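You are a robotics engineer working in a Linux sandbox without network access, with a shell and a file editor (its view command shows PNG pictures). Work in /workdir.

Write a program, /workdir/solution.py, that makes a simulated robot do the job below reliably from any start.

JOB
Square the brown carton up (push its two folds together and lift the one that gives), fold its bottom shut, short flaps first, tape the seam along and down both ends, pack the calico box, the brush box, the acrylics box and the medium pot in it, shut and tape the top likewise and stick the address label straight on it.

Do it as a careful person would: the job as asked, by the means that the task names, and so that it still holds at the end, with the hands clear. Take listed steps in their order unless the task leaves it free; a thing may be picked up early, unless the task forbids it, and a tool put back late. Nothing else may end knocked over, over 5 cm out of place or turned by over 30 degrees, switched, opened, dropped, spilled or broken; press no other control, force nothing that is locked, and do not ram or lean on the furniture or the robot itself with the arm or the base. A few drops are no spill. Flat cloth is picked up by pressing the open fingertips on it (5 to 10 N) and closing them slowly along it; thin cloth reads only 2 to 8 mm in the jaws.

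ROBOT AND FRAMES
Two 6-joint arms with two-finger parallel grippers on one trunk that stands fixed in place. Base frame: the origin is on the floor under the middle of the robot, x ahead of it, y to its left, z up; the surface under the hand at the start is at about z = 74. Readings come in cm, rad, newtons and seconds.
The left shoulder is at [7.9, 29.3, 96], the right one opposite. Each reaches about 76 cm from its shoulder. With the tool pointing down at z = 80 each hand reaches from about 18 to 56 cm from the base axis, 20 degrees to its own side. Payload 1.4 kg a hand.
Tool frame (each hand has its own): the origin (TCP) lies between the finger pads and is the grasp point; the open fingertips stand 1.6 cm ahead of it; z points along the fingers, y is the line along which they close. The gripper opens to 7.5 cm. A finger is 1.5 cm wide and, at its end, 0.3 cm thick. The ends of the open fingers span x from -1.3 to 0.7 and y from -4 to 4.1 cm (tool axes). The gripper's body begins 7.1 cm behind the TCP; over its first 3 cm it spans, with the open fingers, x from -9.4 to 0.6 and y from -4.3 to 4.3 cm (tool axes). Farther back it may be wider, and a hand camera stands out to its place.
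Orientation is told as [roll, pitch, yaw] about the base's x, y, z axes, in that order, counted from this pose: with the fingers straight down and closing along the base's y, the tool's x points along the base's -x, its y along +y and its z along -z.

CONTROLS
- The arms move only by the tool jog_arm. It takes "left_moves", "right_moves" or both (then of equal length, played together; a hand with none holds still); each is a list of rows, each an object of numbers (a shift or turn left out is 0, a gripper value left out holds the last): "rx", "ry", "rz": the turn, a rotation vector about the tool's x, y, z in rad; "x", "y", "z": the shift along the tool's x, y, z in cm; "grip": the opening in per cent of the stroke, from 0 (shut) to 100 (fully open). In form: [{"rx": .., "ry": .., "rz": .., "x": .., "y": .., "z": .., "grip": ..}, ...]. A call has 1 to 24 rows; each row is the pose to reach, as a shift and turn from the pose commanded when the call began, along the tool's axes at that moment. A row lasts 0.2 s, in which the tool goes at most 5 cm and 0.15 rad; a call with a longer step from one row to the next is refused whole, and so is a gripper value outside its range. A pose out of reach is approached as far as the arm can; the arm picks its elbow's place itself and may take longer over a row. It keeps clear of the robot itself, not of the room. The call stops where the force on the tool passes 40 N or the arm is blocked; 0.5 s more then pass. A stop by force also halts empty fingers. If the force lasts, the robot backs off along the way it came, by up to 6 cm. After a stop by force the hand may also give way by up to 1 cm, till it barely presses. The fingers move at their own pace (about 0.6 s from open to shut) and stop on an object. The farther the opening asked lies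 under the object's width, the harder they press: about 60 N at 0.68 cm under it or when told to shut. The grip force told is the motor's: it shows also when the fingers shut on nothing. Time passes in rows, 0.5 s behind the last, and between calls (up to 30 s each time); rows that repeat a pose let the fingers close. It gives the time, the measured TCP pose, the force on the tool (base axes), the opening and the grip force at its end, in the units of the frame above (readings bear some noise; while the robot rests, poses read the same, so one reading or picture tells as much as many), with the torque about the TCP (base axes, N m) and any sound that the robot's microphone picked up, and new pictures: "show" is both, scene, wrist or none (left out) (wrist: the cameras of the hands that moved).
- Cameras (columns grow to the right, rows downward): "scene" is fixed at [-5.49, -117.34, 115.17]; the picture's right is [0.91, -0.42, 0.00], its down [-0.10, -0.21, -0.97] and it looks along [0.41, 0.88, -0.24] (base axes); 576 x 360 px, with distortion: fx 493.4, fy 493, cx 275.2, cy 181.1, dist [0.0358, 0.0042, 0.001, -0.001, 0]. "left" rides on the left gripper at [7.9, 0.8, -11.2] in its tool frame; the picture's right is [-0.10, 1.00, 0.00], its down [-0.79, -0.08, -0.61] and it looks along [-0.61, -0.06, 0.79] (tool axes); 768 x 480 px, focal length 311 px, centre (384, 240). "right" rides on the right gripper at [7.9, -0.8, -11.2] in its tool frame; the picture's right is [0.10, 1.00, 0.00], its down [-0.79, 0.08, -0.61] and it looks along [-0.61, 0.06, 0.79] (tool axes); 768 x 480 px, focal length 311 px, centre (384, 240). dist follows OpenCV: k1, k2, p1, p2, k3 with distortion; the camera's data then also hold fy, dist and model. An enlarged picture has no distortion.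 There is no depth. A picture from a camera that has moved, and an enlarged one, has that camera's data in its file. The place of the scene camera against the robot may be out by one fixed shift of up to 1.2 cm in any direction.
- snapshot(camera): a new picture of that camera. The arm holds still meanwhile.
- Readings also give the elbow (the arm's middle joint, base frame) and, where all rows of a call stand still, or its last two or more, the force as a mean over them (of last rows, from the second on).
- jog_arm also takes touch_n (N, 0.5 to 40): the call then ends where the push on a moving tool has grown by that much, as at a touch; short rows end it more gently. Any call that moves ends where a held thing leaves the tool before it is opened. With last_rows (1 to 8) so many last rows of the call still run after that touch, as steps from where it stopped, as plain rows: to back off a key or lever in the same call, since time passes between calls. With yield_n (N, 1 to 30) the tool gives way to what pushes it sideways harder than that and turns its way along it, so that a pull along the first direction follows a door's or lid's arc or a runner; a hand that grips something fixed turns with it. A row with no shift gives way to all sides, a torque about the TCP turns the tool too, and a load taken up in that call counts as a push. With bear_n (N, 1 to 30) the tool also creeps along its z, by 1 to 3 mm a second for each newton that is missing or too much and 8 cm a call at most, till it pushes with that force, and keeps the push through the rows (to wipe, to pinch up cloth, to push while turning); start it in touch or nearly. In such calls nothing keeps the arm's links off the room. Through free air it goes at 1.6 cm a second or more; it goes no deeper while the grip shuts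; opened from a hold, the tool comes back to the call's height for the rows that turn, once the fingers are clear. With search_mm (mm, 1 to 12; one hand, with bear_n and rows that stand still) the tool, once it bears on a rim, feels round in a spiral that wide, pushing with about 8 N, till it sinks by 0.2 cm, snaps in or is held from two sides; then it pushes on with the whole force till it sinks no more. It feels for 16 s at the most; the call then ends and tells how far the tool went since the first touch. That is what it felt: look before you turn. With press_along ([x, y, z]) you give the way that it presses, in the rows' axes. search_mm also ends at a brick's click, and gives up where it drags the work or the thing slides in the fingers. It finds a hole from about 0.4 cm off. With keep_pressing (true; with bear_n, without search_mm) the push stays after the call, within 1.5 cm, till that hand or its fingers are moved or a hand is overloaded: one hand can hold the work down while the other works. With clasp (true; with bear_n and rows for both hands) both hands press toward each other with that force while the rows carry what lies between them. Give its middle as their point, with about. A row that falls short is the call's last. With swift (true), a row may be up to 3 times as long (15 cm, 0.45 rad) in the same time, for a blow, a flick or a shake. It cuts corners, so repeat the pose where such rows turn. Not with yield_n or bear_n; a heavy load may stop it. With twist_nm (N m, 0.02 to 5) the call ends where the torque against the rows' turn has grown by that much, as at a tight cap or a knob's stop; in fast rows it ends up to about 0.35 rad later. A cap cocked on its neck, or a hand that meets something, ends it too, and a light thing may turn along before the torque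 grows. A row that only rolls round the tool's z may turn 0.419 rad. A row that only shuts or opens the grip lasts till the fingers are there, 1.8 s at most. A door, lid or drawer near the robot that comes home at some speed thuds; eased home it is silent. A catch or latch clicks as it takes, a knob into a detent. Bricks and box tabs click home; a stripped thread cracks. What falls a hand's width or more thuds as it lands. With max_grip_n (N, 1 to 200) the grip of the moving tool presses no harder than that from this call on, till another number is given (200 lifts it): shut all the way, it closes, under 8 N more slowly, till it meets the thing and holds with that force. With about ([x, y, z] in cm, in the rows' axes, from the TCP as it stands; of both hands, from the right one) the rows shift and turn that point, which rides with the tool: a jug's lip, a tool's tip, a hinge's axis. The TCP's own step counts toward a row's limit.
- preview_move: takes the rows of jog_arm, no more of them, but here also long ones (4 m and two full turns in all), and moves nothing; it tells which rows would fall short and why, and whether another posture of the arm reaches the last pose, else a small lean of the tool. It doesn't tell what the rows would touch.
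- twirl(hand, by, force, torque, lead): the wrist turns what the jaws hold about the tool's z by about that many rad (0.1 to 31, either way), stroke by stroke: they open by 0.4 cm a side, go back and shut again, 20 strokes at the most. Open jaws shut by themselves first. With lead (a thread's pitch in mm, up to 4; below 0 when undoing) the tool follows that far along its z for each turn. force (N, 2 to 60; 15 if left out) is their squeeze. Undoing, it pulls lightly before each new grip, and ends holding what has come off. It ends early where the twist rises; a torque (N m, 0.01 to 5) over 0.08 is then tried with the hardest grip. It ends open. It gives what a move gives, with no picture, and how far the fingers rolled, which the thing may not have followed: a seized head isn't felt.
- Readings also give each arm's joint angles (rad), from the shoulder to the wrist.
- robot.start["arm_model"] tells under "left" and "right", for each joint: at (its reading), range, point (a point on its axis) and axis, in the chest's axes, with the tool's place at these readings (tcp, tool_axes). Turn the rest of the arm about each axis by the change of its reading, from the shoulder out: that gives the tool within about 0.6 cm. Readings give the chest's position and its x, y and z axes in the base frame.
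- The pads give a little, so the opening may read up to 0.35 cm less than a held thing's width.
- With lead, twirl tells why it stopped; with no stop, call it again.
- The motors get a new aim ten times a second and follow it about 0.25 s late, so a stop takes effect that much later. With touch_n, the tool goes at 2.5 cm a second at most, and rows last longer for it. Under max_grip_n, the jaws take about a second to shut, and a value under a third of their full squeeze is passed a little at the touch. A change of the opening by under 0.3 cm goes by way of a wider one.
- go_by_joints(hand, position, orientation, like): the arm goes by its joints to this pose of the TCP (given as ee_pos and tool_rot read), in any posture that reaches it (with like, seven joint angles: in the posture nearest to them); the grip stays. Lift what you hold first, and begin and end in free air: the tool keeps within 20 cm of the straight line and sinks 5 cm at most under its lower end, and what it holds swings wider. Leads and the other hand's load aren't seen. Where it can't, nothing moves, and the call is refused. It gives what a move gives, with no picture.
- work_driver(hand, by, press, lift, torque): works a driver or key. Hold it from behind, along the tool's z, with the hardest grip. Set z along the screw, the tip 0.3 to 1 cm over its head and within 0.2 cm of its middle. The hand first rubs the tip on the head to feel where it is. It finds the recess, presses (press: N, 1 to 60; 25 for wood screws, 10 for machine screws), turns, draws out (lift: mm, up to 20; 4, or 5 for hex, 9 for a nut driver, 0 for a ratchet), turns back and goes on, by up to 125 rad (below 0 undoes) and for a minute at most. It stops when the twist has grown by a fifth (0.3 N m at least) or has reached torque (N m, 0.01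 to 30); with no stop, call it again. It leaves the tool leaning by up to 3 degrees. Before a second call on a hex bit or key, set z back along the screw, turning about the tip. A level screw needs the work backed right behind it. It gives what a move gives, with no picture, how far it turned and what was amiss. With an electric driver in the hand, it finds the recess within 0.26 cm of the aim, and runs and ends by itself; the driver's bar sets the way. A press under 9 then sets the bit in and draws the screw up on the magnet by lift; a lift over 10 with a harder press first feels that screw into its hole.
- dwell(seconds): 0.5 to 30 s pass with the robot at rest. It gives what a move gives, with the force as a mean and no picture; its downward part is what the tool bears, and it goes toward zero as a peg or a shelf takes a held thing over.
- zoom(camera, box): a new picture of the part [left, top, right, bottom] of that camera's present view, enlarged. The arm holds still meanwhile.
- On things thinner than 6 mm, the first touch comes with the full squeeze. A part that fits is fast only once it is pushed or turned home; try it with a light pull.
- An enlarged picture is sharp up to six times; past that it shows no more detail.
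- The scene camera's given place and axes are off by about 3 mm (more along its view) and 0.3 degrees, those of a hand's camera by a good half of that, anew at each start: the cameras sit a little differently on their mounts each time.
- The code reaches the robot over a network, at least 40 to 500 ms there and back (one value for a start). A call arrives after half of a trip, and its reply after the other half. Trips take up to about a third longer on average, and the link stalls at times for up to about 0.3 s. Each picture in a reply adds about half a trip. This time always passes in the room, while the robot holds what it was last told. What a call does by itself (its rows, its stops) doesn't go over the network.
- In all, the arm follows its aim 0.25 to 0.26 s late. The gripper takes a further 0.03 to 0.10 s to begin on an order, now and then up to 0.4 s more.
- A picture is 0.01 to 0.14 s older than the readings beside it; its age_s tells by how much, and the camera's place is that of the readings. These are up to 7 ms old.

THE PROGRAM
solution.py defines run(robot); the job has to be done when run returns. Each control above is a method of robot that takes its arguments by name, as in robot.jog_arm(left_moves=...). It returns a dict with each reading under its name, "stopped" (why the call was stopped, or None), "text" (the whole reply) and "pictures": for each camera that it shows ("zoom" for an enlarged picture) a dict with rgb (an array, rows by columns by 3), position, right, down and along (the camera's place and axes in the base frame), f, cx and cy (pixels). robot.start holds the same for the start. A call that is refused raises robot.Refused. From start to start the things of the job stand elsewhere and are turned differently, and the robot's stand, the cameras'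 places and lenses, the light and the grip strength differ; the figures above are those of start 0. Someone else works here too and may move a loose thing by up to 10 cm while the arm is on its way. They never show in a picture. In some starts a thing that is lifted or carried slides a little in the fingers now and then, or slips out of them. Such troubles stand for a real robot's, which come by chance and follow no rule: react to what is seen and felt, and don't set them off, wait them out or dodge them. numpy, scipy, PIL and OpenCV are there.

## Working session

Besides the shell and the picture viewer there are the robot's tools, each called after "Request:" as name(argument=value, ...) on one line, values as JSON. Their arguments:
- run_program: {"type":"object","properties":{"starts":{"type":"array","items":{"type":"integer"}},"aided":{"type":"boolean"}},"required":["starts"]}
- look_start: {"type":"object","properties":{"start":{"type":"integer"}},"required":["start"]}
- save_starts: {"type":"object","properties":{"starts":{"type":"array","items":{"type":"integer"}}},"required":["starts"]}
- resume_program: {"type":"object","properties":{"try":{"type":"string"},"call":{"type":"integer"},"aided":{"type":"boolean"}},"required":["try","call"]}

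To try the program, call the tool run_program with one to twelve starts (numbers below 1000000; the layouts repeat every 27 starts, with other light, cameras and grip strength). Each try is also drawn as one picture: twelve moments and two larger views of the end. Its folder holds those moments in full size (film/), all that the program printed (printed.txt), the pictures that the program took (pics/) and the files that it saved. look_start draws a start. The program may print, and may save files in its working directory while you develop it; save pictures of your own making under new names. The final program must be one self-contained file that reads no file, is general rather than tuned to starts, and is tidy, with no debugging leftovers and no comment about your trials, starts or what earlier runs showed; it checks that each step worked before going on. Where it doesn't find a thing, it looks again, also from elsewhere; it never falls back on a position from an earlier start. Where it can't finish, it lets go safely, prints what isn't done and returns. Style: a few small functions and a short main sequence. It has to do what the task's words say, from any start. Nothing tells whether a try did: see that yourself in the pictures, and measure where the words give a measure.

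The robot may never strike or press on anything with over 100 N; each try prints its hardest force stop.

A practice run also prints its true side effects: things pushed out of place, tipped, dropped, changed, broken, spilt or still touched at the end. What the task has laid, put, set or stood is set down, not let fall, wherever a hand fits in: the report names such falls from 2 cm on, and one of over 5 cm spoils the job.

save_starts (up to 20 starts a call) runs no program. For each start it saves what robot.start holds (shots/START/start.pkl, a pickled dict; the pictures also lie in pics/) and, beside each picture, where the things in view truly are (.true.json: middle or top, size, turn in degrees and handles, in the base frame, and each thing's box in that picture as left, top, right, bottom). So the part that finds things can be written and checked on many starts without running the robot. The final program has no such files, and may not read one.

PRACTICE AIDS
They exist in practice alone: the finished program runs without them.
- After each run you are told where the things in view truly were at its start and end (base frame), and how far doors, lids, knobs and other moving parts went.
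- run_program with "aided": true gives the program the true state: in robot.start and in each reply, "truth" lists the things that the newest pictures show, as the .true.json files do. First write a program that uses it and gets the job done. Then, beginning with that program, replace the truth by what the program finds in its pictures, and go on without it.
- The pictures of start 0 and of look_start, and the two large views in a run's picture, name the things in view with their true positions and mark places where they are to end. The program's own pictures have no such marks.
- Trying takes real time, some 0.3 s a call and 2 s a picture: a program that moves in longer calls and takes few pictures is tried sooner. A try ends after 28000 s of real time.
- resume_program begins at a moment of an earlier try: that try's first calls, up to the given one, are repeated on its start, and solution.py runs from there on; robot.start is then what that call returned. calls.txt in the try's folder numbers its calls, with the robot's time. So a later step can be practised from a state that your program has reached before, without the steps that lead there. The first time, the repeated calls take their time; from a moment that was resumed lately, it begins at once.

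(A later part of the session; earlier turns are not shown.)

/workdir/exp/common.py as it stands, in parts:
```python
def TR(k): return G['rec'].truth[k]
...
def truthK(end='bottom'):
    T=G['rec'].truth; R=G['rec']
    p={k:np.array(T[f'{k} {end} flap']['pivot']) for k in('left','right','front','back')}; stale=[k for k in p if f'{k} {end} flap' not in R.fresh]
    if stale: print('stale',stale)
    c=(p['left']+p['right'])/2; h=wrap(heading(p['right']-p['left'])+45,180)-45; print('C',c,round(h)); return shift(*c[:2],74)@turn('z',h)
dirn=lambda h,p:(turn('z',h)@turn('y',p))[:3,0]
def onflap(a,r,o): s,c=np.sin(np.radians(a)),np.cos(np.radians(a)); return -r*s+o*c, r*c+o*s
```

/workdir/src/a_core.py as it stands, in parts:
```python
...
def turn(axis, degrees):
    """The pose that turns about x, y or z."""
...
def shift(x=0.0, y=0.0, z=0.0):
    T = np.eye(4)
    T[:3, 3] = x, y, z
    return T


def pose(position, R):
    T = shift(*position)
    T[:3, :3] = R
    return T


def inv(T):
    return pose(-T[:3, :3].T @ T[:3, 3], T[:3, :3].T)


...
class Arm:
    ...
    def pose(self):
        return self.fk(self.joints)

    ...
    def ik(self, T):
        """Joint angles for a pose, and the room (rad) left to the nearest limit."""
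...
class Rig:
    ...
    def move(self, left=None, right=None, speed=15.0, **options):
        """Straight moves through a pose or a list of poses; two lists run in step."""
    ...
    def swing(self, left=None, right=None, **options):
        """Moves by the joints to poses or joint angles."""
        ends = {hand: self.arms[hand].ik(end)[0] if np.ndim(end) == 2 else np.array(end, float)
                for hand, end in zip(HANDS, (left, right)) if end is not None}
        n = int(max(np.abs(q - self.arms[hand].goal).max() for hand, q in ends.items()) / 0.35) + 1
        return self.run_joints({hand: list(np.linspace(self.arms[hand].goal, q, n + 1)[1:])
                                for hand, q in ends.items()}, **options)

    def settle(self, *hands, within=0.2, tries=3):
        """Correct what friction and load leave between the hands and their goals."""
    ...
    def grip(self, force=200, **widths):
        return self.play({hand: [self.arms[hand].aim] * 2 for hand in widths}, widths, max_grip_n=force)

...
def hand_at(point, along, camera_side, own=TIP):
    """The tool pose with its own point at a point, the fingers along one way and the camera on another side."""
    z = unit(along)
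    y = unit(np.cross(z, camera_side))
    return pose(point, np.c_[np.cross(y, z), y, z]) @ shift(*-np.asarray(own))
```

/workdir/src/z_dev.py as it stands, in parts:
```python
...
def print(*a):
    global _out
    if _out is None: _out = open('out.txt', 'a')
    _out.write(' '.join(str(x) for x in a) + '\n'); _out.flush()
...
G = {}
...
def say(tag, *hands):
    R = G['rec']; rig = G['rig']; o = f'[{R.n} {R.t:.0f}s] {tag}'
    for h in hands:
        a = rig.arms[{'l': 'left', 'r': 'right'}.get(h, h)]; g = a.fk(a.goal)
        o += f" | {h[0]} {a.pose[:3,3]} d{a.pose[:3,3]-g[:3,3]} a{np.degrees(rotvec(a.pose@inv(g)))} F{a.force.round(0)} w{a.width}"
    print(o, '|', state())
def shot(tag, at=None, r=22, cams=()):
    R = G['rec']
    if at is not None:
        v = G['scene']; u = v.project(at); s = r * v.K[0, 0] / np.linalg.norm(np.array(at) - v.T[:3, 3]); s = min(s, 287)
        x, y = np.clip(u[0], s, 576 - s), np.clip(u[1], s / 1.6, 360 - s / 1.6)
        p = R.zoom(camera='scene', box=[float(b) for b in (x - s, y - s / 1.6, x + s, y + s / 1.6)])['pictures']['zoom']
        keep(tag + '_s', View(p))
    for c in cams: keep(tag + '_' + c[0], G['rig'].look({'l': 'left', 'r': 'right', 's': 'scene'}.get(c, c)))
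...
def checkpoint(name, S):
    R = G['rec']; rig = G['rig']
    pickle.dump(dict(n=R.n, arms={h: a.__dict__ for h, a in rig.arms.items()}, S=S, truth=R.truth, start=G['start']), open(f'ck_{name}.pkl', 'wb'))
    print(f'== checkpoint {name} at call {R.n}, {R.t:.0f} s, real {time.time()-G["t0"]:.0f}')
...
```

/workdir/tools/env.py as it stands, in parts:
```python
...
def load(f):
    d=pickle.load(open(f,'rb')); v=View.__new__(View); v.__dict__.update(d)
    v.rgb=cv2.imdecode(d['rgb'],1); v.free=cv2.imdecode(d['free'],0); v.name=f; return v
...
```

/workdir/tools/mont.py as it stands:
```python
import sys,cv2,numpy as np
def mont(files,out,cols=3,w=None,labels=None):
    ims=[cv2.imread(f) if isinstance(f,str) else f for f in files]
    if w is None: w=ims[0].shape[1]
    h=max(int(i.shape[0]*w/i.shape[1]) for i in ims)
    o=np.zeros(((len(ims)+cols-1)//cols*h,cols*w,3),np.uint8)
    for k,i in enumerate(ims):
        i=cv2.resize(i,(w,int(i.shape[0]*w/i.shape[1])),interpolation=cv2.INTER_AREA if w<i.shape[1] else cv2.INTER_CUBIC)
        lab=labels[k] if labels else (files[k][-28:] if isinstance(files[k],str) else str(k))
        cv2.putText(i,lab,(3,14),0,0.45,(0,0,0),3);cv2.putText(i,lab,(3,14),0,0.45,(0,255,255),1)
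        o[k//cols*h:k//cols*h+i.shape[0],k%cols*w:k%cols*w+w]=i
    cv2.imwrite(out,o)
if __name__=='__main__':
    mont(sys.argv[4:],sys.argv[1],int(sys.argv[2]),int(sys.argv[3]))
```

```bash
cd /workdir && cat src/b_calib.py src/c_survey.py && cat tools/dry.py && cat exp/e27.py && ls runs/023*/ runs/023*/v runs/046*/v
```

```text
# ---------------------------------------------------------------- pictures and calibration

class View:
    """A picture with the place of its camera."""

    def __init__(self, picture, arm=None):
        self.rgb, self.arm = picture['rgb'], arm
        self.K = np.array([[picture['f'], 0, picture['cx'] - 0.5],
                           [0, picture.get('fy', picture['f']), picture['cy'] - 0.5], [0, 0, 1]])
        self.free = np.full(self.rgb.shape[:2], 255, np.uint8)
        if arm is None:
            self.T = pose(picture['position'], np.array([picture['right'], picture['down'], picture['along']]).T)
            if 'dist' in picture:
                self.rgb = cv2.undistort(self.rgb, self.K, np.array(picture['dist'], float))
        else:
            self.motors = arm.joints - arm.offset
            self.T = arm.pose @ arm.camera
            self.mask_gripper(arm)

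    def mask_gripper(self, arm):
        half = arm.width / 2
        finger = np.array([[x, half + y, z] for xs, ys, z in (((-1.5, 0.9), (-0.3, 0.7), 2.0),
                                                            ((-9.4, 1.0), (-0.3, 2.2), -6.5))
                           for x in xs for y in ys])
        body = [[x, y, z] for x in (-9.4, 1.0) for y in (-max(half + 2.2, 4.4), max(half + 2.2, 4.4))
                for z in (-6.6, -12)]
        for part in (finger, finger * [1, -1, 1], body):
            hull = cv2.convexHull(self.project(apply(arm.pose, part)).astype(np.int32))
            cv2.fillConvexPoly(self.free, hull, 0)

    def project(self, points):
        p = apply(inv(self.T), points) @ self.K.T
        return p[..., :2] / np.maximum(p[..., 2:], 0.5)

    def rays(self, pixels):
        pixels = np.asarray(pixels, float)
        ones = np.ones(pixels.shape[:-1] + (1,))
        return np.concatenate([pixels, ones], -1) @ np.linalg.inv(self.K).T @ self.T[:3, :3].T

    def on_level(self, pixels, z):
        rays = self.rays(pixels)
        return self.T[:3, 3] + rays * (z - self.T[2, 3]) / np.minimum(rays[..., 2:], -1e-3)

    def flatten(self, frame, size, scale):
        """The picture as it lies in a frame's xy plane (columns x, rows y), and where it is valid."""
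        H = self.K @ (inv(self.T) @ frame)[:3, [0, 1, 3]] / [scale, scale, 1]
        shape = int(size[0] * scale), int(size[1] * scale)
        flat = cv2.warpPerspective(self.rgb, H, shape, flags=cv2.WARP_INVERSE_MAP | cv2.INTER_LINEAR)
        valid = cv2.warpPerspective(self.free, H, shape, flags=cv2.WARP_INVERSE_MAP | cv2.INTER_NEAREST)
        rows, columns = np.ogrid[:shape[1], :shape[0]]
        valid[H[2, 0] * columns + H[2, 1] * rows + H[2, 2] < 1] = 0
        return flat, valid


def landmarks(view):
    """SIFT features of a picture, found in its view from above."""
    frame, scale = shift(10, -70, TABLE + 1.5), 8.0
    flat, valid = view.flatten(frame, (80, 115), scale)
    keys, codes = cv2.SIFT_create(1200, contrastThreshold=0.015).detectAndCompute(
        flat[:, :, 1], cv2.erode(valid, np.ones((9, 9))))
    keep = [i for i, key in enumerate(keys) if key.size < 13]
    places = apply(frame, np.reshape([(*keys[i].pt, 0) for i in keep], (-1, 3)) / scale)
    return dict(places=places, pixels=view.project(places), codes=codes[keep] if keep else np.zeros((0, 128)),
                angles=np.array([keys[i].angle for i in keep]))


def match(a, b, K):
    """Index pairs of the features that two pictures share."""
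    none = np.zeros((0, 2), int)
    if min(len(a['codes']), len(b['codes'])) < 15:
        return none
    d = (a['codes'] ** 2).sum(1)[:, None] + (b['codes'] ** 2).sum(1) - 2 * a['codes'] @ b['codes'].T
    d[np.abs(wrap(a['angles'][:, None] - b['angles'])) > 30] = 1e9
    for axis in (0, 1):
        d[np.abs(a['places'][:, axis, None] - b['places'][:, axis]) > 14] = 1e9
    i, j = np.arange(len(d)), d.argmin(1)
    good = (d[i, j] < 0.6 * np.partition(d, 1, axis=1)[:, 1]) & (d[i, j] < 260 ** 2) & (d.argmin(0)[j] == i)
    i, j = i[good], j[good]
    if len(i) < 12:
        return none
    fits = cv2.findEssentialMat(a['pixels'][i], b['pixels'][j], K, cv2.RANSAC, 0.999, 1.0)[1]
    return none if fits is None or np.count_nonzero(fits) < 10 else np.c_[i, j][fits.ravel() > 0]


def tracks(views):
    """Features seen in three pictures or more: rough places, and (picture, feature, pixel) sightings."""
    marks = [landmarks(view) for view in views]
    first = np.cumsum([0] + [len(m['pixels']) for m in marks])
    links = np.concatenate([match(marks[a], marks[b], views[a].K) + first[[a, b]]
                            for a, b in itertools.combinations(range(len(views)), 2)])
    graph = sparse.coo_matrix((np.ones(len(links)), links.T), shape=(first[-1],) * 2)
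    label = connected_components(graph, directed=False)[1]
    owner = np.repeat(np.arange(len(views)), np.diff(first))
    pixels, places = (np.concatenate([m[key] for m in marks]) for key in ('pixels', 'places'))
    groups = [np.flatnonzero(label == k) for k in np.flatnonzero(np.bincount(label) >= 3)]
    groups = [g for g in groups if len(set(owner[g])) == len(g)]
    if len(groups) < 30:
        raise Unfinished('the cameras show too little to calibrate the arms')
    seen = np.concatenate(groups)
    feature = np.repeat(np.arange(len(groups)), [len(g) for g in groups])
    return np.array([places[g].mean(0) for g in groups]), owner[seen], feature, pixels[seen]


def error_prior(views):
    """Inverse covariance of each picture's six joint errors and three shifts.

    One arm's pictures share their zero errors, and these leave the fingertips within millimetres."""
    zero = np.diag(np.r_[np.radians([0.6, 0.5, 0.6, 2.3, 2.3, 2.5]), 0.17, 0.17, 0.2] ** 2)
    scatter = np.diag(np.r_[np.radians([0.17, 0.17, 0.17, 0.3, 0.3, 0.45]), 0.05, 0.05, 0.05] ** 2)
    covariance = np.kron(np.eye(len(views)), scatter)
    for arm in {view.arm for view in views}:
        T, points, axes = arm.chain(np.array([0.1, 0.5, 1.58, 1.08, 1.65, 0.4]))
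        tie = np.eye(9)
        tie[6:, :6] = -np.cross(axes, T[:3, 3] - points).T
        own = [float(view.arm is arm) for view in views]
        covariance += np.kron(np.outer(own, own), tie @ zero @ tie.T)
    return np.linalg.inv(covariance)


def calibrate(views):
    """Bundle adjustment for the arms' zero errors; it also corrects the pictures' places."""
    X, picture, feature, pixels = tracks(views)
    K, prior, errors = views[0].K, error_prior(views), np.zeros((len(views), 9))
    for step in range(30):
        chains = [v.arm.chain(v.motors + e[:6]) for v, e in zip(views, errors)]
        for view, chain, error in zip(views, chains, errors):
            view.T = shift(*error[6:]) @ chain[0] @ view.arm.camera
        T = np.array([v.T for v in views])[picture]
        points, axes = (np.array([c[k] for c in chains])[picture] for k in (1, 2))
        p = np.einsum('nji,nj->ni', T[:, :3, :3], X[feature] - T[:, :3, 3])
        miss = p[:, :2] / p[:, 2:] * K[0, 0] + K[:2, 2] - pixels
        weight = 1.5 / np.sqrt(1 + (miss ** 2).sum(1) / max(0.7, 40 * 0.75 ** step) ** 2)
        lens = np.concatenate([np.broadcast_to(np.eye(2), (len(p), 2, 2)), -p[:, :2, None] / p[:, 2:, None]], 2)
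        JX = lens * (K[0, 0] * weight / p[:, 2])[:, None, None] @ T[:, :3, :3].transpose(0, 2, 1)
        Jq = np.concatenate([-JX @ np.cross(axes, X[feature][:, None] - points).transpose(0, 2, 1), -JX], 2)
        change, moved = schur_step(Jq, JX, miss * weight[:, None], picture, feature, prior, errors)
        errors, X = errors + change, X + np.clip(moved, -4, 4)
    for arm in {view.arm for view in views}:
        mean = np.mean([e for v, e in zip(views, errors) if v.arm is arm], axis=0)
        arm.offset, arm.drift, arm.goal = mean[:6], mean[6:], arm.goal + mean[:6]


def schur_step(Jq, JX, miss, picture, feature, prior, errors):
    """One Gauss-Newton step for the pictures' errors and the features' places."""
    (n, k), m = errors.shape, feature.max() + 1
    U, V, W = np.zeros((n, k, n, k)), np.tile(np.eye(3) * 1e-3, (m, 1, 1)), np.zeros((m, n, k, 3))
    gq, gX = np.zeros((n, k)), np.zeros((m, 3))
    np.add.at(U, (picture, slice(None), picture), Jq.transpose(0, 2, 1) @ Jq)
    np.add.at(V, feature, JX.transpose(0, 2, 1) @ JX)
    np.add.at(W, (feature, picture), Jq.transpose(0, 2, 1) @ JX)
    np.add.at(gq, picture, np.einsum('nij,ni->nj', Jq, miss))
    np.add.at(gX, feature, np.einsum('nij,ni->nj', JX, miss))
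    W, V = W.reshape(m, k * n, 3), np.linalg.inv(V)
    WV = W @ V
    S = U.reshape(k * n, k * n) + prior - np.tensordot(WV, W, ([0, 2], [0, 2]))
    change = -np.linalg.solve(S, gq.ravel() + prior @ errors.ravel() - np.einsum('mij,mj->i', WV, gX))
    return change.reshape(n, k), -np.einsum('mij,mj->mi', V, gX + change @ W)


SURVEY = {'left': [[-0.29, 0.03, 2.27, 0.92, 0.78, 0.45], [-0.25, -0.14, 2.22, 1.11, 0.69, -0.81],
                   [0.73, -0.83, 2.23, 1.19, 1.88, -1.39], [1.14, -0.61, 2.65, 0.7, 2.29, -0.9],
                   [0.45, 0.3, 1.18, 1.44, 1.7, -0.3]],
          'right': [[0.4, 0.45, 1.16, 1.39, 1.44, 0.19], [0.94, -0.56, 2.48, 0.68, 2.34, 0.11],
                    [-0.09, -1.0, 2.5, 1.01, 1.18, -1.67], [-0.35, -0.1, 2.27, 1.23, 0.59, -1.22],
                    [-0.27, 0.26, 1.86, 1.34, 1.0, -0.25]]}


def survey(rig):
    """Look at the table from several postures and calibrate the arms on these pictures."""
    views = [View(rig.robot.start['pictures'][hand], rig.arms[hand]) for hand in HANDS]
    for left, right in zip(*SURVEY.values()):
        rig.swing(left, right, hold=4)
        views += [rig.look(hand) for hand in HANDS]
    calibrate(views)
    return views
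# dry run of solution.py with an ideal robot (reach and clearance check)
import sys,pickle,os,numpy as np,re
os.makedirs('/workdir/tmp/dry',exist_ok=True);os.chdir('/workdir/tmp/dry');open('out.txt','w').close()
g={'__name__':'sol'};exec(compile(open('/workdir/solution.py').read(),'/workdir/solution.py','exec'),g)
c=dict(g)
for f in('body','clash'): exec(open(f'/workdir/tools/{f}.py').read(),c)
ck=pickle.load(open(g['RESUME'],'rb')); G=g['G']; G['dry']=True
things=c['truth_bodies'](ck['truth'])
class Fake:
    class Refused(Exception): pass
    def __init__(s):
        s.start=dict(ck['start']);s.start.pop('truth',None);s.a={h:g['Arm'](h,s.start) for h in g['HANDS']};s.q={h:ck['arms'][h].get('sent',ck['arms'][h]['aim']) for h in s.a};s.w={h:ck['arms'][h]['width'] for h in s.a}
    def jog_arm(s,**k):
        r=dict(s.start,text='',stopped=None); Q={}
        for h,a in s.a.items():
            T=a.fk(s.q[h]);worst=9;A=G['rig'].arms[h];Q[h]=[]
            for m in k.get(h+'_moves',[]):
                s.q[h],room=a.ik(T@g['pose']([m['x'],m['y'],m['z']],g['matrix']([m['rx'],m['ry'],m['rz']])));s.w[h]=m.get('grip',s.w[h]/.075)*.075
                Q[h].append(s.q[h])
                if room<worst: worst,qq=room,s.q[h]
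            if worst<0.03: r['text']+=f'limit {h} {qq.round(2).tolist()}\n'
            lag=A.lead*g['FRICTION']/(g['FRICTION']+g['PLAY'])+A.strain(A.goal)
            Q[h]=[q-lag+A.offset-A.bias for q in Q[h] or [s.q[h]]]
            r[h+'_joint angles']=list(np.insert(s.q[h]-lag-A.bias,2,0));r[h+'_gripper_width']=max(s.w[h],2.1 if h=='right' and G.get('held') is not None else 0)
        env=dict(things); env.update(c['carton_bodies'](*G['carton']) if G.get('carton') else {}); W={}
        n=max(map(len,Q.values()))
        for i in sorted(set(list(range(1,n,2))+[n-1])):
            B={h:c['arm_bodies'](G['rig'].arms[h],Q[h][min(i,len(Q[h])-1)],r[h+'_gripper_width'],G.get('held') if h=='right' else None) for h in Q}
            D={'LR':(c['nearest'](B['left'],B['right']),3)}
            for h in B:
                D[h[0]+'E']=c['nearest'](B[h],env,('tipA','tipB','groller')),0.8; D[h[0]+'T']=c['lowest'](B[h],('tipA','tipB')),1.0; D[h[0]+'K']=c['nearest'](B[h],c['TRUNK'],('upper',)),3
                D[h[0]+'G']=c['nearest']({k:B[h][k] for k in('tipA','tipB')},things),0.8
            for key,(d,lim) in D.items():
                if d[0]<lim and (key not in W or d<W[key]): W[key]=d
        for key,d in W.items(): r['text']+=f'{key} {d[0]:.1f} {d[1]}-{d[2]}\n'
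        return r
    def snapshot(s,camera): return dict(pictures=ck['start']['pictures'])
    def zoom(s,camera,box): return dict(pictures={'zoom':ck['start']['pictures']['scene']})
    def dwell(s,seconds): return s.jog_arm()
g['keep']=lambda *a:None
g['run'](Fake())
L=open('out.txt').read().split('\n')
for i,l in enumerate(L):
    if not l.startswith(('[','==')) or '!!' in L[i-1]: print(l[:200 if not l.startswith('[') else 24])
def experiment(rig,S):
    C=S['C']=shift(45.2,-16,74)@turn('z',-41); L,R=rig.left,rig.right; at=[45,-14,92]; H=16.8
    def K(s,l=0): G['carton']=(C@shift(z=12.3),(s,l))
    def P(a,r,o,y): u,z=onflap(a,r,o); return np.array([11+u,y,H+z])
    def Q(a,x,r=6,o=0.8): u,z=onflap(a,r,o); return np.array([x,7.5+u,H+.4+z])
    left=lambda a: C@hand_at(P(a,4.5,0.6,-7.0)*[-1,1,1],dirn(5,30),[0,0,-1],[0.5,0,1.6])
    def jaws(s,a,r,x,o,h=0,p=30): return C@shift(0,7.5*s,H+.4)@turn('x',s*a)@hand_at([x,(.17+o)*s,r],dirn(h,p),[0,0,-1],[.5,0,1.6])
    right=lambda a: C@hand_at(P(a,5.5,0.7,np.interp(a,[0,90],[-1.5,1.5])),dirn(90,np.interp(a,[0,90,130],[40,68,75])),[0,-1,0])
    lright=lambda a,up=0: C@shift(z=up)@hand_at(Q(a,2,7.5,.35)*[1,-1,1],dirn(90,18),[0,0,-1],[0.6,0,-0.4])
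    K(0)
    rig.move([shift(-2,2,2)@left(-30),left(-20)],[shift(z=4)@right(-30),right(-20)],grips=dict(left=7.5,right=0),hold=3); say('pre')
    K(60); rig.move([left(a) for a in range(-10,61,10)],[right(a) for a in range(-10,61,10)],speed=6,hold=0)
    K(100); L.push=np.array([0,0,-5.]); R.push=np.array([0,0,-5.])
    rig.move([left(a) for a in (70,80,90,95)],[right(a) for a in range(70,101,10)],speed=6); say('100','l','r')
    rig.move([jaws(-1,0,-.2,-6.5,-.6,h) for h in np.linspace(8,22,5)],grips=dict(left=[7.5,1.7]),hold=0); say('shut','l')
    rig.move([jaws(-1,a,np.interp(a,[30,70],[-.2,1.2]),-6.5,-.6,22) for a in range(5,71,5)],speed=7,hold=2); shot('roll',at,22,cams='l'); say('roll','l','r'); checkpoint('roll',S)
    G['carton']=None; R.push=np.zeros(3); g=L.fk(L.goal)
    rig.move([g,g],[right(100)@shift(z=-9),lright(50,2)]); say('let go','l','r'); C=truthK()
    R.push=np.array([0,0,-5.]); rig.move(right=lright(48),speed=6,hold=0)
    L.push=np.zeros(3); rig.move([jaws(-1,*k) for k in np.linspace([66,1.8,-6.5,-.4,20],[48,4.5,-8,.5,5],6)],grips=dict(left=[1.8,4.5]),speed=6,hold=2); shot('free',at,22,cams='l');say('free','l','r')
    rig.move(jaws(-1,48,5,-14,.5),speed=10); say('out','l')
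    R.push=np.array([0,0,-10.])
    rig.move([jaws(-1,20,5,-16,0),jaws(1,0,4.5,-16,0,0,20),jaws(1,0,4.5,-14,0,0,20)],[lright(60),lright(75),lright(90)],grips=dict(left=6),hold=1); shot('pre',at,22,cams='l'); say('pre','l','r'); truthK(); S['C']=C; checkpoint('pre',S)
    if not G.get('dry') and TR('front bottom flap')['now']<80: return
    pinch=lambda a: jaws(1,a,4.5,-7.5,0,0,20)
    rig.move(pinch(0),speed=10); rig.grip(25,left=0); say('pinch','l')
    rig.move([pinch(a) for a in range(5,51,5)],speed=8); shot('50',at,22); say('50','l','r'); checkpoint('50',S)
    R.push=np.zeros(3); L.push=np.array([0,0,-5.]); rig.move([pinch(50)]*2,[lright(65),lright(45,1.5)]); say('lift','l')
    rig.move([pinch(a) for a in range(55,81,5)],speed=8,hold=10); shot('80',at,22); say('80','l')
    L.push=np.zeros(3); rig.move([pinch(a) for a in range(75,39,-5)],speed=8,grips=dict(left=[0.8,1.5,4])); say('open','l')
    rig.move(jaws(1,40,6,-15,0,0,20),lright(45,6)@shift(z=-6)); shot('end',at,22); say('end'); S['C']=truthK(); checkpoint('tent',S)
runs/023_start22/:
calls.txt
film
film.png
log.pkl
out.txt
pics
printed.txt
solution.py
v

runs/023_start22/v:
017_g0.jpg
017_g0.pkl
018_z0.jpg
018_z0.pkl
021_g1.jpg
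021_g1.pkl
022_z1.jpg
022_z1.pkl
025_g2.jpg
025_g2.pkl
026_z2.jpg
026_z2.pkl
029_g3.jpg
029_g3.pkl
030_z3.jpg
030_z3.pkl
033_g4.jpg
033_g4.pkl
034_z4.jpg
034_z4.pkl

runs/046_start22/v:
083_roll_s.jpg
083_roll_s.pkl
084_roll_l.jpg
084_roll_l.pkl
087_out_s.jpg
087_out_s.pkl
089_off_s.jpg
089_off_s.pkl
093_pre_s.jpg
093_pre_s.pkl
094_pre_l.jpg
094_pre_l.pkl
098_50_s.jpg
098_50_s.pkl
101_80_s.jpg
101_80_s.pkl
104_end_s.jpg
104_end_s.pkl
```

```bash
cd /workdir && python3 tools/mont.py tmp/a.png 2 768 $(ls runs/023*/v/*.jpg | head -4); python3 - <<'E'
import pickle
ck=pickle.load(open('runs/046_start22/ck_tent.pkl','rb'))
for k,v in ck['truth'].items(): print(k,{a:b for a,b in v.items() if a not in('name','box')})
E
```

```text
brown carton {'centre': [40.8, -23.8, 86.4], 'size': [22.0, 9.6, 0.4], 'yaw': -30.0, 'tilt': 90, 'foot_top_z': [81.6, 91.2]}
calico box {'centre': [40.2, 4.0, 75.8], 'size': [17.0, 4.0, 3.6], 'yaw': 16.0, 'tilt': 0, 'foot_top_z': [74.0, 77.6]}
inside {'top': [44.7, -17.2, 90.6], 'size': [20.8, 13.8], 'yaw': -30.0}
brush box {'centre': [38.2, 10.7, 75.0], 'size': [16.5, 3.0, 2.0], 'yaw': 16.0, 'tilt': 0, 'foot_top_z': [74.0, 76.0]}
acrylics box {'centre': [27.9, 18.3, 75.7], 'size': [10.0, 5.2, 3.4], 'yaw': -150.0, 'tilt': 0, 'foot_top_z': [74.0, 77.4]}
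medium pot {'centre': [46.8, 27.6, 75.9], 'size': [4.4, 4.4, 3.8], 'yaw': 43.0, 'tilt': 0, 'foot_top_z': [74.0, 77.8]}
address label {'centre': [56.1, 14.8, 81.5], 'size': [6.0, 9.0, 0.0], 'yaw': -74.0, 'tilt': 0, 'foot_top_z': [81.4, 81.6]}
left bottom flap {'centre': [38.3, -13.5, 91.0], 'handles': [[42.0, -12.8, 91.2]], 'moves': 'turns', 'axis': [0.5, 0.87, 0.0], 'pivot': [35.0, -11.6, 90.8], 'now': 86.8, 'shut_open': [90.0, 0.0]}
front bottom flap {'centre': [42.3, -21.3, 93.7], 'handles': [[40.4, -17.5, 95.5]], 'moves': 'turns', 'axis': [-0.87, 0.5, 0.0], 'pivot': [40.8, -23.8, 91.2], 'now': 50.3, 'shut_open': [90.0, 0.0]}
left wall {'centre': [35.0, -11.6, 86.4], 'moves': 'turns', 'axis': [0.0, 0.0, 1.0], 'pivot': [38.8, -5.1, 86.4], 'now': 90.1, 'shut_open': [90.0, 0.0]}
back bottom flap {'centre': [47.6, -12.0, 94.6], 'handles': [[50.0, -15.0, 97.2]], 'moves': 'turns', 'axis': [0.87, -0.5, 0.0], 'pivot': [48.5, -10.5, 91.2], 'now': 27.4, 'shut_open': [90.0, 0.0]}
label feeder {'centre': [59.8, 15.8, 77.7], 'size': [12.0, 11.8, 7.5], 'yaw': -74.0, 'tilt': 0, 'foot_top_z': [74.0, 81.5]}
left top flap {'centre': [33.9, -10.0, 78.1], 'handles': [[33.9, -10.0, 75.1]], 'moves': 'turns', 'axis': [-0.64, -0.77, 0.01], 'pivot': [33.9, -10.0, 81.9], 'now': -0.0, 'shut_open': [90.0, 0.0]}
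right bottom flap {'centre': [51.0, -20.8, 91.0], 'handles': [[47.3, -21.4, 91.2]], 'moves': 'turns', 'axis': [-0.5, -0.87, 0.0], 'pivot': [54.3, -22.7, 90.8], 'now': 87.1, 'shut_open': [90.0, 0.0]}
back wall {'centre': [48.5, -10.5, 86.4], 'moves': 'turns', 'axis': [0.0, 0.0, 1.0], 'pivot': [57.9, -16.1, 86.4], 'now': 89.9, 'shut_open': [90.0, 0.0]}
front top flap {'centre': [40.9, -23.7, 77.8], 'handles': [[40.9, -23.7, 74.8]], 'moves': 'turns', 'axis': [0.87, -0.5, 0.0], 'pivot': [40.8, -23.8, 81.6], 'now': 1.3, 'shut_open': [90.0, 0.0]}
right wall {'centre': [54.4, -22.7, 86.4], 'moves': 'turns', 'axis': [0.0, 0.0, 1.0], 'pivot': [50.5, -29.1, 86.4], 'now': 90.1, 'shut_open': [90.0, 0.0]}
back top flap {'centre': [48.4, -10.5, 77.8], 'handles': [[48.4, -10.6, 74.8]], 'moves': 'turns', 'axis': [-0.87, 0.5, 0.0], 'pivot': [48.5, -10.5, 81.6], 'now': 1.3, 'shut_open': [90.0, 0.0]}
right top flap {'centre': [54.3, -22.7, 78.2], 'handles': [[54.3, -22.7, 75.2]], 'moves': 'turns', 'axis': [0.5, 0.87, 0.0], 'pivot': [54.3, -22.7, 82.0], 'now': -0.0, 'shut_open': [90.0, 0.0]}
brown brush pot {'centre': [19.8, 59.4, 80.2], 'size': [7.8, 7.8, 10.5], 'yaw': -45.0, 'tilt': 0, 'foot_top_z': [75.0, 85.5]}
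used round brush {'centre': [20.5, 57.3, 84.1], 'size': [19.0, 0.8, 0.8], 'yaw': -45.0, 'tilt': 59, 'foot_top_z': [75.7, 92.4]}
used flat brush {'centre': [21.5, 57.6, 84.6], 'size': [20.5, 0.8, 0.8], 'yaw': -45.0, 'tilt': 58, 'foot_top_z': [75.7, 93.5]}
red tape gun {'centre': [62.5, -49.0, 76.9], 'size': [30.7, 12.5, 5.8], 'yaw': 26.0, 'tilt': 0, 'foot_top_z': [74.0, 79.8], 'handles': [[54.8, -54.6, 76.9]]}
carton leaflet {'centre': [82.1, -12.1, 87.3], 'size': [42.0, 19.3, 26.5], 'yaw': -74.0, 'tilt': 0, 'foot_top_z': [74.0, 100.5]}
```

View /workdir/tmp/a.png

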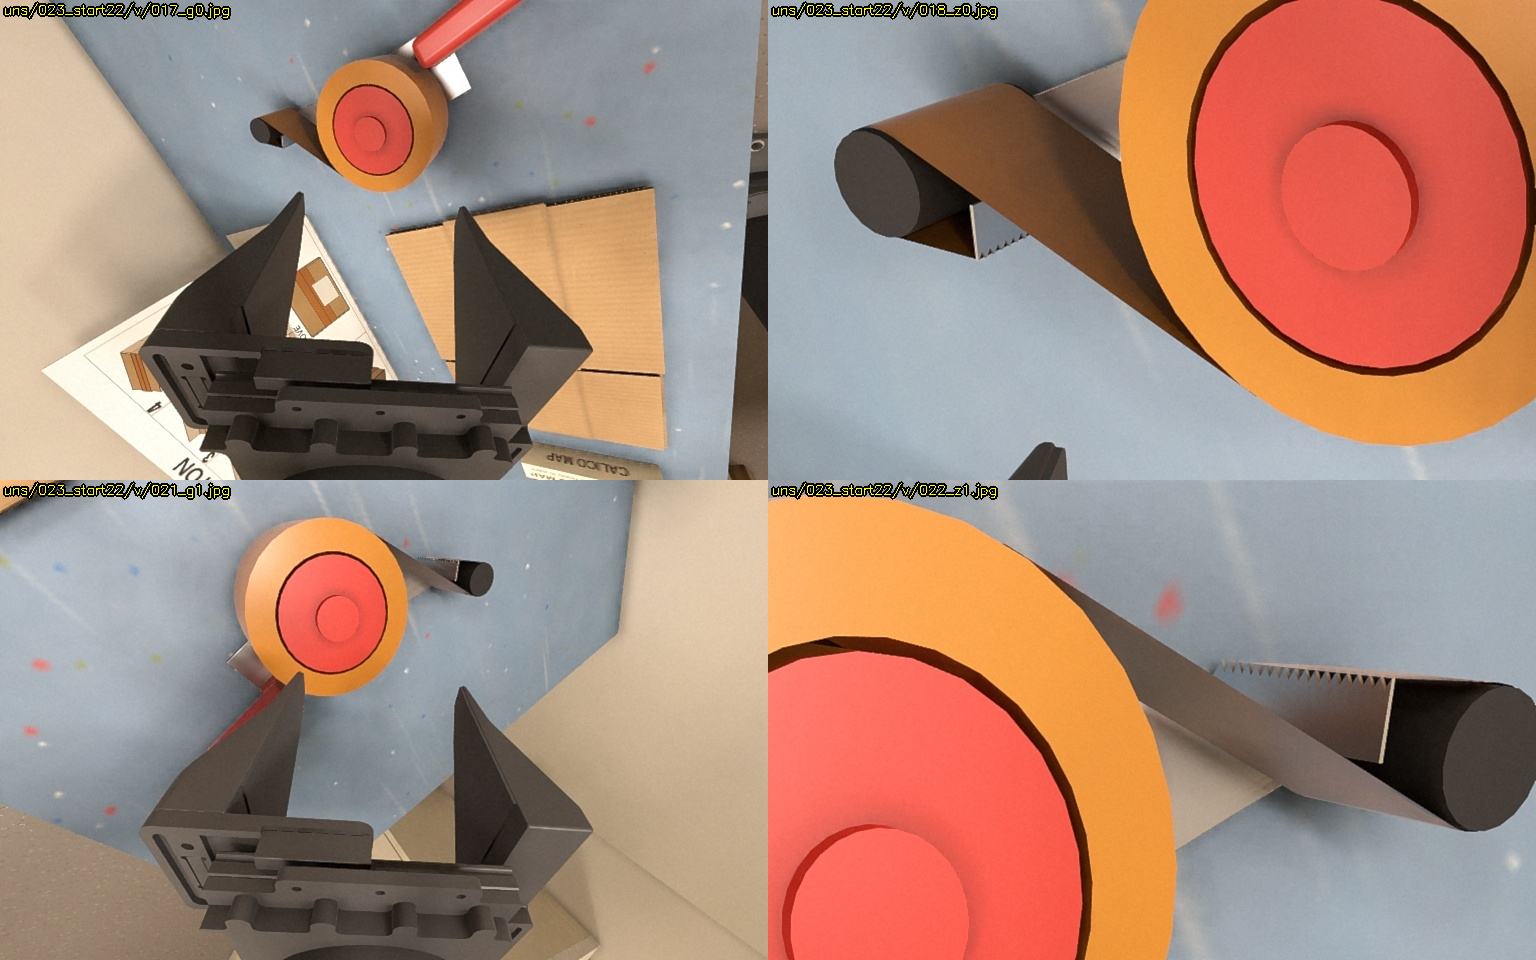

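```bash
cd /workdir && cat >> exp/common.py <<'E'
ROLLER=np.array([14.15,-5.05,2.75])
def gunC(x,z,th,y=0): return shift(x,y,z)@turn('y',-th)@pose([0,0,0],np.array([[0,0,-1],[1,0,0],[0,-1,0]]).T)@shift(*-ROLLER)
def gun_truth(): t=TR('red tape gun'); return shift(*t['centre'][:2],74)@turn('z',t['yaw'])
def others():
    R=G['rec']
    for k in R.fresh:
        if 'tape' in k: print('   ',k,{a:b for a,b in R.truth[k].items() if a not in('name','box')})
E
cat > exp/e30.py <<'E'
def experiment(rig,S):
    C=S['C']; L,R=rig.left,rig.right; at=[48,-20,95]; H=17.2
    Gn=gun_truth(); phi=np.radians(20)
    grasp=hand_at([-6,-1.7,2.4],[np.sin(phi),0,-np.cos(phi)],[np.cos(phi),0,np.sin(phi)],[0,0,0])
    print(R.ik(Gn@grasp))
    G['carton']=(C@shift(z=12.3),(88,40))
    hold=lambda a,up=0: C@hand_at([1,0,H+6.5*np.cos(np.radians(a))+.35+up],dirn(-45,60),dirn(180,0))
    print(L.ik(hold(50)))
    rig.move(shift(z=8)@L.pose,shift(z=6)@R.pose)
    rig.swing(hold(27,3),shift(z=16)@Gn@grasp,grips=dict(left=7.5,right=6))
    rig.move(right=Gn@shift(z=6)@grasp,hold=2); rig.settle('right'); shot('above',cams='r'); say('above','r')
    rig.move(right=Gn@grasp,speed=8,hold=2); rig.settle('right'); say('at','r')
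    rig.grip(right=0); say('grip','r'); shot('grip',[58,-50,80],22,cams='r'); others()
    G['held']=S['held']=inv(grasp)
    rig.move(right=shift(z=15)@Gn@grasp,speed=8,hold=2); say('lift','r'); shot('lift',[58,-50,90],22,cams='r'); others()
    checkpoint('gun',S)
E
./mk exp/e30.py runs/046_start22/ck_tent.pkl | grep -v '^stale\|^C '
```

```text
05:02:44
(array([-0.6,  1.1,  1.1,  0.7,  1.3,  2.1]), np.float64(-0.03735854929327864))
(array([0.8, 1.1, 0.2, 1.3, 1.3, 0.4]), np.float64(-1.4255615345147703))
   [107] !! limit left [0.77, 1.11, 0.31, 1.39, 1.31, 0.43] / limit right [-0.61, 0.98, 0.71, 1.22, 1.27, 2.05]
   [108] !! limit right [-0.61, 0.92, 0.88, 1.06, 1.27, 2.05]
   [109] !! limit right [-0.58, 1.02, 1.09, 0.81, 1.27, 2.05]
   [110] !! limit right [-0.58, 1.02, 1.09, 0.81, 1.27, 2.05]
   [111] !! limit right [-0.58, 1.02, 1.09, 0.81, 1.27, 2.05]
[112 0s] above | r [ 56.
   [113] !! limit right [-0.58, 1.04, 1.11, 0.76, 1.27, 2.05]
   [114] !! limit right [-0.58, 1.11, 1.15, 0.65, 1.27, 2.05]
   [115] !! limit right [-0.58, 1.11, 1.15, 0.65, 1.27, 2.05]
   [116] !! limit right [-0.58, 1.11, 1.15, 0.65, 1.27, 2.05] / rT 0.5 finB-table
[116 0s] at | r [ 50.  -
   [117] !! limit right [-0.58, 1.11, 1.15, 0.65, 1.27, 2.05]
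[117 0s] grip | r [ 50. 
   [120] !! limit right [-0.58, 0.97, 1.05, 0.86, 1.27, 2.05] / rT -11.7 groller-table
[120 0s] lift | r [ 50. 
end 122 calls 0 s real 1 cpu 1
```

```bash
cd /workdir && cat tools/body.py tools/clash.py | head -90
```

```text
# boxes (frame index, lo, hi) of the arm; frames: 0 J1,1 upper,2 fore,3 J4,4 J5,5 J6,6 tool
def frames_of(hand,q):
    s=1 if hand=='right' else -1; d=np.degrees(q)
    links=[shift(6,-30*s,96)@turn('z',s*d[0]),shift(2)@turn('y',d[1]),shift(z=26.4)@turn('y',d[2]),shift(-6,0,24.5)@turn('y',d[3]),shift(z=7.4)@turn('x',s*(d[4]-90)),turn('z',s*d[5]),shift(4.4,0,16.63)]
    return list(itertools.accumulate(links,np.matmul))
def corners(lo,hi): return np.array([[a,b,c] for a in(lo[0],hi[0]) for b in(lo[1],hi[1]) for c in(lo[2],hi[2])],float)
def cyl(axis,c,r,a,b):
    o=[]
    for t in np.arange(10)*np.pi/5:
        for e in(a,b):
            p=np.array(c,float); p[axis]=e; p[(axis+1)%3]+=r*np.cos(t); p[(axis+2)%3]+=r*np.sin(t); o.append(p)
    return np.array(o)
def tool_parts(hand,w):
    s=1 if hand=='left' else -1; h=w/2
    tipp=np.r_[corners((-1.0,h,1.7),(0.6,h+.3,1.7)),corners((-2.9,h,-2),(0.6,h+.8,-2))]
    base=np.r_[corners((-2.9,h,-2),(0.6,h+.8,-2)),corners((-9.2,h,-7.1),(0.6,h+2.1,-6.3))]
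    return dict(tipA=tipp,tipB=tipp*[1,-1,1],finA=base,finB=base*[1,-1,1],body=corners((-9.4,-4.4,-10),(0.6,4.4,-7.1)),motor=cyl(2,(-4.4,0,0),2.95,-19.5,-10),
      cam=corners((7.1,0.8*s-1.1,-12.9),(9.6,0.8*s+1.1,-10.4)),stalk=corners((-2,0.4*s-.8,-12),(8,0.4*s+.8,-11)))
def parts(hand,q,w):
    f=frames_of(hand,q)
    P=dict(upper=apply(f[1],corners((-3.2,-4,-3),(3.2,4,29.5))),fore=apply(f[2],corners((-8.6,-2.8,2),(-3.4,2.8,22))),elbow=apply(f[2],corners((-8.6,-4,-3),(3,4,6))),
      j4=apply(f[3],cyl(1,(0,0,0),3.1,-3.6,3.6)),j5=apply(f[3],cyl(0,(0,0,7.4),3.1,-9,-3)),br=apply(f[3],corners((-7,-3.5,-1),(0,3.5,5))))
    P.update({k:apply(f[6],v) for k,v in tool_parts(hand,w).items()}); return P
def draw_parts(im,v,P,col=(0,255,0)):
    for p in P.values(): cv2.polylines(im,[cv2.convexHull(v.project(p).astype(np.int32))],True,col,1,cv2.LINE_AA)
from scipy.spatial import ConvexHull
class Cvx:
    def __init__(s,P,step=1.2):
        P=np.array(P,float); h=ConvexHull(P); s.eq=np.unique(h.equations.round(4),axis=0); pts=[P[h.vertices]]
        E={}
        for f,e in zip(h.simplices,h.equations):
            for a,b in((0,1),(1,2),(0,2)): E.setdefault(tuple(sorted((f[a],f[b]))),[]).append(e)
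        for (a,b),e in E.items():
            if len(e)==2 and abs(e[0][:3]@e[1][:3])>0.999: continue
            n=int(np.linalg.norm(P[a]-P[b])/step); pts.append(np.linspace(P[a],P[b],n+2)[1:-1])
        s.pts=np.concatenate(pts); s.c=P.mean(0); s.r=np.linalg.norm(P-s.c,axis=1).max(); s.P=P
def cdist(A,TA,B,TB,cut=4):
    D=inv(TB)@TA
    d=np.linalg.norm(apply(D,A.c)-B.c)-A.r-B.r
    if d>cut: return d
    return min((apply(D,A.pts)@B.eq[:,:3].T+B.eq[:,3]).max(1).min(),(apply(inv(D),B.pts)@A.eq[:,:3].T+A.eq[:,3]).max(1).min())
_c={}
LINKS=dict(upper=(1,corners((-3.2,-4,-3),(3.2,4,29.5))),fore=(2,corners((-8.6,-2.8,2),(-3.4,2.8,22))),elbow=(2,corners((-8.6,-4,-3),(3,4,6))),j4=(3,cyl(1,(0,0,0),3.1,-3.6,3.6)),j5=(3,cyl(0,(0,0,7.4),3.1,-9,-3)),br=(3,corners((-7,-3.5,-1),(0,3.5,5))))
LINKS={k:(i,Cvx(p)) for k,(i,p) in LINKS.items()}
GUNP={k:Cvx(p) for k,p in dict(ghandle=corners((-15.35,-2.8,1),(-3.4,-.6,4.8)),groll=cyl(2,(3.7,1,0),5.3,0,5.8),groller=cyl(2,(14.15,-5.05,0),1.2,0.2,5.3),gplate=np.array([[x,y,z] for x,y in((-3.8,2.8),(-3.8,-2.4),(14,-5.4),(12.5,-2.3)) for z in(0,.3)])).items()}
def arm_bodies(arm,q,w,held=None):
    f=[shift(*arm.drift)@a for a in frames_of(arm.hand,q)]; key=(arm.hand,round(w,1))
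    if key not in _c: _c[key]={k:Cvx(p) for k,p in tool_parts(arm.hand,w).items()}
    B={k:(c,f[i]) for k,(i,c) in LINKS.items()}; B.update({k:(c,f[6]) for k,c in _c[key].items()})
    if held is not None: B.update({k:(c,f[6]@held) for k,c in GUNP.items()})
    return B
TRUNK={'trunk':(Cvx(cyl(2,(0,0,0),6,60,135)),np.eye(4)),'beam':(Cvx(corners((-4,-36,80),(11,36,90))),np.eye(4))}
def nearest(A,B,skip=()):
    return min(((cdist(*a,*b),ka,kb) for ka,a in A.items() if ka not in skip for kb,b in B.items()),default=(99,'',''))
def lowest(A,skip=()): return min((apply(T,c.P)[:,2].min()-74,k,'table') for k,(c,T) in A.items() if k not in skip)
_W={}
def carton_bodies(K,up=(0,0),down=(0,0)):
    # K: centre of the walls, x along the length, z toward 'up' flaps; (short,long) angles
    B={}
    for n,a,half,wid in(('far',0,11.35,7.5),('lft',90,7.85,11),('near',180,11.35,7.5),('rgt',270,7.85,11)):
        if wid not in _W: _W[wid]=Cvx(corners((-.35,-wid,-4.8),(0,wid,4.8))),Cvx(corners((-.35,-wid+.3,0),(0,wid-.3,7.3)))
        T=K@turn('z',a)@shift(half); B['w'+n]=(_W[wid][0],T)
        B['u'+n]=(_W[wid][1],T@shift(z=4.8)@turn('y',-up[wid>8])); B['d'+n]=(_W[wid][1],T@turn('x',180)@shift(z=4.8)@turn('y',-down[wid>8]))
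    return B
def truth_bodies(T):
    return {k:(Cvx(corners(-np.array(t['size'])/2-1e-2,np.array(t['size'])/2)),shift(*t['centre'])@turn('z',t['yaw'])) for k,t in T.items() if k in('calico box','brush box','acrylics box','medium pot','label feeder','address label')}
```

```bash
cd /workdir && cat > exp/e30.py <<'E'
def experiment(rig,S):
    C=S['C']; L,R=rig.left,rig.right; at=[47,-17,93]; H=17.2
    def Q(s,a,x,r=6,o=0.35): u,z=onflap(a,r,o); return np.array([x,s*(7.5+u),H+z])
    G['carton']=(C@shift(z=12.3),(88,88))
    right=lambda a,o=.45: C@hand_at(Q(-1,a,7,5.2,o),dirn(90,40),[0,0,-1],[.5,0,1.6])
    left=lambda a,o=.45,r=6: C@hand_at(Q(1,a,0,r,o),dirn(-55,15),[0,0,-1],[.5,-1.6,1.6])
    rig.move([shift(z=3)@L.pose,shift(-4,6,3)@left(25,2),left(25,1.5)],[shift(z=2)@R.pose,right(48,3),right(48,1)],grips=dict(left=3,right=0)); say('pre','l','r')
    rig.move(right=right(55),speed=6,hold=0); R.push=np.array([0,0,-11.]); rig.move(right=[right(a) for a in (60,70,80,90)],speed=6); say('first','r')
    rig.move([left(30),left(35)],speed=6,hold=0); L.push=C[:3,:3]@[0,-3,-6]; rig.move([left(a) for a in (40,50,60)],speed=6); say('60','l','r')
    L.push=np.array([0,0,-10.]); rig.move([left(a) for a in (70,80,90)],speed=6); shot('both',at,20,cams='l'); say('90','l','r')
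    rig.move(left(90,.35,9),speed=5); L.push=np.array([0,0,-17.]); rig.move(left(90,.35,9)); say('over','l')
    R.push=np.zeros(3); rig.move(right=[right(90,3),right(90,10)@shift(z=-6)]); shot('held',at,20,cams='l'); say('held','l'); truthK(); checkpoint('held',S)
    Gn=gun_truth()@shift(-6,-1.7)@turn('z',6)@shift(6,1.7); phi=np.radians(20)
    grasp=hand_at([-6,-1.7,2.6],[np.sin(phi),0,-np.cos(phi)],[np.cos(phi),0,np.sin(phi)],[0,0,0])
    rig.swing(right=shift(z=14)@Gn@grasp,grips=dict(right=6))
    rig.move(right=Gn@shift(z=6)@grasp,hold=2); shot('above',cams='r'); say('above','r')
    rig.move(right=Gn@grasp,speed=8,hold=2); say('at','r')
    rig.grip(right=0); say('grip','r'); shot('grip',[58,-50,80],22,cams='r'); others()
    G['held']=S['held']=inv(grasp); S['Gn']=Gn
    rig.move(right=shift(z=14)@Gn@grasp,speed=8,hold=2); say('lift','r'); shot('lift',[58,-50,90],22,cams='r'); others()
    checkpoint('gun',S)
E
./mk exp/e30.py runs/046_start22/ck_tent.pkl | grep -v '^stale\|^C '
```

```text
05:03:27
   [113] !! LR 2.7 tipA-tipA
   [114] !! LR 2.5 tipA-tipA / lE 0.7 finB-ulft
[114 0s] over | l [ 45.2
   [115] !! LR 2.3 tipA-tipA / lE 0.7 finB-ulft
[117 0s] held | l [ 45.2
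   [118] !! lE 0.7 finB-ulft
   [119] !! lE 0.7 finB-ulft
   [120] !! lE 0.7 finB-ulft
[121 0s] above | r [ 57.
   [122] !! lE 0.7 finB-ulft
[122 0s] at | r [ 57.8 -
   [123] !! lE 0.7 finB-ulft
[123 0s] grip | r [ 57.8
   [126] !! lE 0.7 finB-ulft
[126 0s] lift | r [ 57.8
end 128 calls 0 s real 1 cpu 2
```

Request:
resume_program(try="046_start22", call=104, aided=true)

```text
start 22: the program ran to its end; ended at 225 s after 24 calls; force stops 0; side effects: kit carton back is still touched; kit carton back bottom is still touched; kit gun is still touched; picture: runs/047_start22/film.png
truly, at the start (base frame, cm): brown carton middle [47.9, -12.0, 74.2], turned -74.0 degrees; calico box middle [40.2, 4.0, 75.8], turned 16.0 degrees; brown carton inside top [43.8, -13.2, 81.8], turned -74.0 degrees; brush box middle [38.2, 10.7, 75.0], turned 16.0 degrees; acrylics box middle [27.9, 18.3, 75.7], turned -150.0 degrees; medium pot middle [46.8, 27.6, 75.9], turned 43.0 degrees; address label middle [56.1, 14.8, 81.5], turned -74.0 degrees; brown carton left bottom flap middle [39.0, -10.9, 74.8], turned to 0.0 degrees (shut 90.0, open 0.0); brown carton front bottom flap middle [39.6, -14.4, 74.2], turned to 0.0 degrees (shut 90.0, open 0.0); brown carton left wall middle [46.9, -8.7, 74.8], turned to 2.0 degrees (shut 90.0, open 0.0); brown carton back bottom flap middle [43.7, -28.8, 75.1], turned to 0.0 degrees (shut 90.0, open 0.0); label feeder middle [59.8, 15.8, 77.7], turned -74.0 degrees; brown carton left top flap middle [54.8, -6.4, 74.8], turned to 0.0 degrees (shut 90.0, open 0.0); brown carton right bottom flap middle [45.1, -32.1, 74.4], turned to -0.0 degrees (shut 90.0, open 0.0); brown carton back wall middle [52.0, -26.4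, 75.1], turned to 178.0 degrees (shut 90.0, open 0.0); brown carton front top flap middle [56.2, -9.7, 74.2], turned to 0.0 degrees (shut 90.0, open 0.0)
truly, at the end (base frame, cm): brown carton middle [39.5, -31.2, 86.3], turned -21.0 degrees; medium pot middle [46.8, 27.6, 75.9], turned 43.0 degrees; address label middle [56.1, 14.8, 81.5], turned -74.0 degrees; brown carton back bottom flap middle [44.9, -18.8, 94.6], turned to 28.7 degrees (shut 90.0, open 0.0); brown carton back wall middle [45.5, -17.1, 86.4], turned to 92.3 degrees (shut 90.0, open 0.0); red tape gun middle [60.9, -49.1, 88.0], turned 30.0 degrees; brown carton right bottom flap middle [49.4, -26.7, 90.9], turned to 88.0 degrees (shut 90.0, open 0.0); brown carton front bottom flap middle [40.6, -28.4, 93.5], turned to 52.9 degrees (shut 90.0, open 0.0); brown carton right wall middle [53.0, -28.1, 86.4], turned to 87.7 degrees (shut 90.0, open 0.0); brown carton left wall middle [32.1, -20.1, 86.4], turned to 87.7 degrees (shut 90.0, open 0.0); brown carton right top flap middle [52.9, -28.1, 78.1], turned to 1.1 degrees (shut 90.0, open 0.0); brown carton left top flap middle [32.1, -20.1, 78.1], turned to 0.3 degrees (shut 90.0, open 0.0); brown carton front top flap middle [39.7, -30.6, 77.7], turned to 8.8 degrees (shut 90.0, open 0.0); carton leaflet middle [82.1, -12.1, 87.3], turned -74.0 degrees; label feeder middle [59.8, 15.8, 77.7], turned -74.0 degrees
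truly, parts that move: brown carton left bottom flap turns from 90 (shut) to 0 (open) degrees: 0 at the start, 0 to 115.6 on the way, 88.7 at the end; brown carton front bottom flap turns from 90 (shut) to 0 (open) degrees: 0 at the start, 0 to 90.3 on the way, 52.9 at the end; brown carton left wall turns from 90 (shut) to 0 (open) degrees: 2 at the start, 2 to 92.5 on the way, 87.7 at the end; brown carton back bottom flap turns from 90 (shut) to 0 (open) degrees: 0 at the start, -1.4 to 54.6 on the way, 28.7 at the end; brown carton left top flap turns from 90 (shut) to 0 (open) degrees: 0 at the start, 0 to 0.3 on the way, 0.3 at the end; brown carton right bottom flap turns from 90 (shut) to 0 (open) degrees: -0 at the start, -0 to 108.7 on the way, 88 at the end; brown carton back wall turns from 90 (shut) to 0 (open) degrees: 178 at the start, 87.5 to 178 on the way, 92.3 at the end; brown carton front top flap turns from 90 (shut) to 0 (open) degrees: 0 at the start, -0.8 to 18.6 on the way, 8.8 at the end
```

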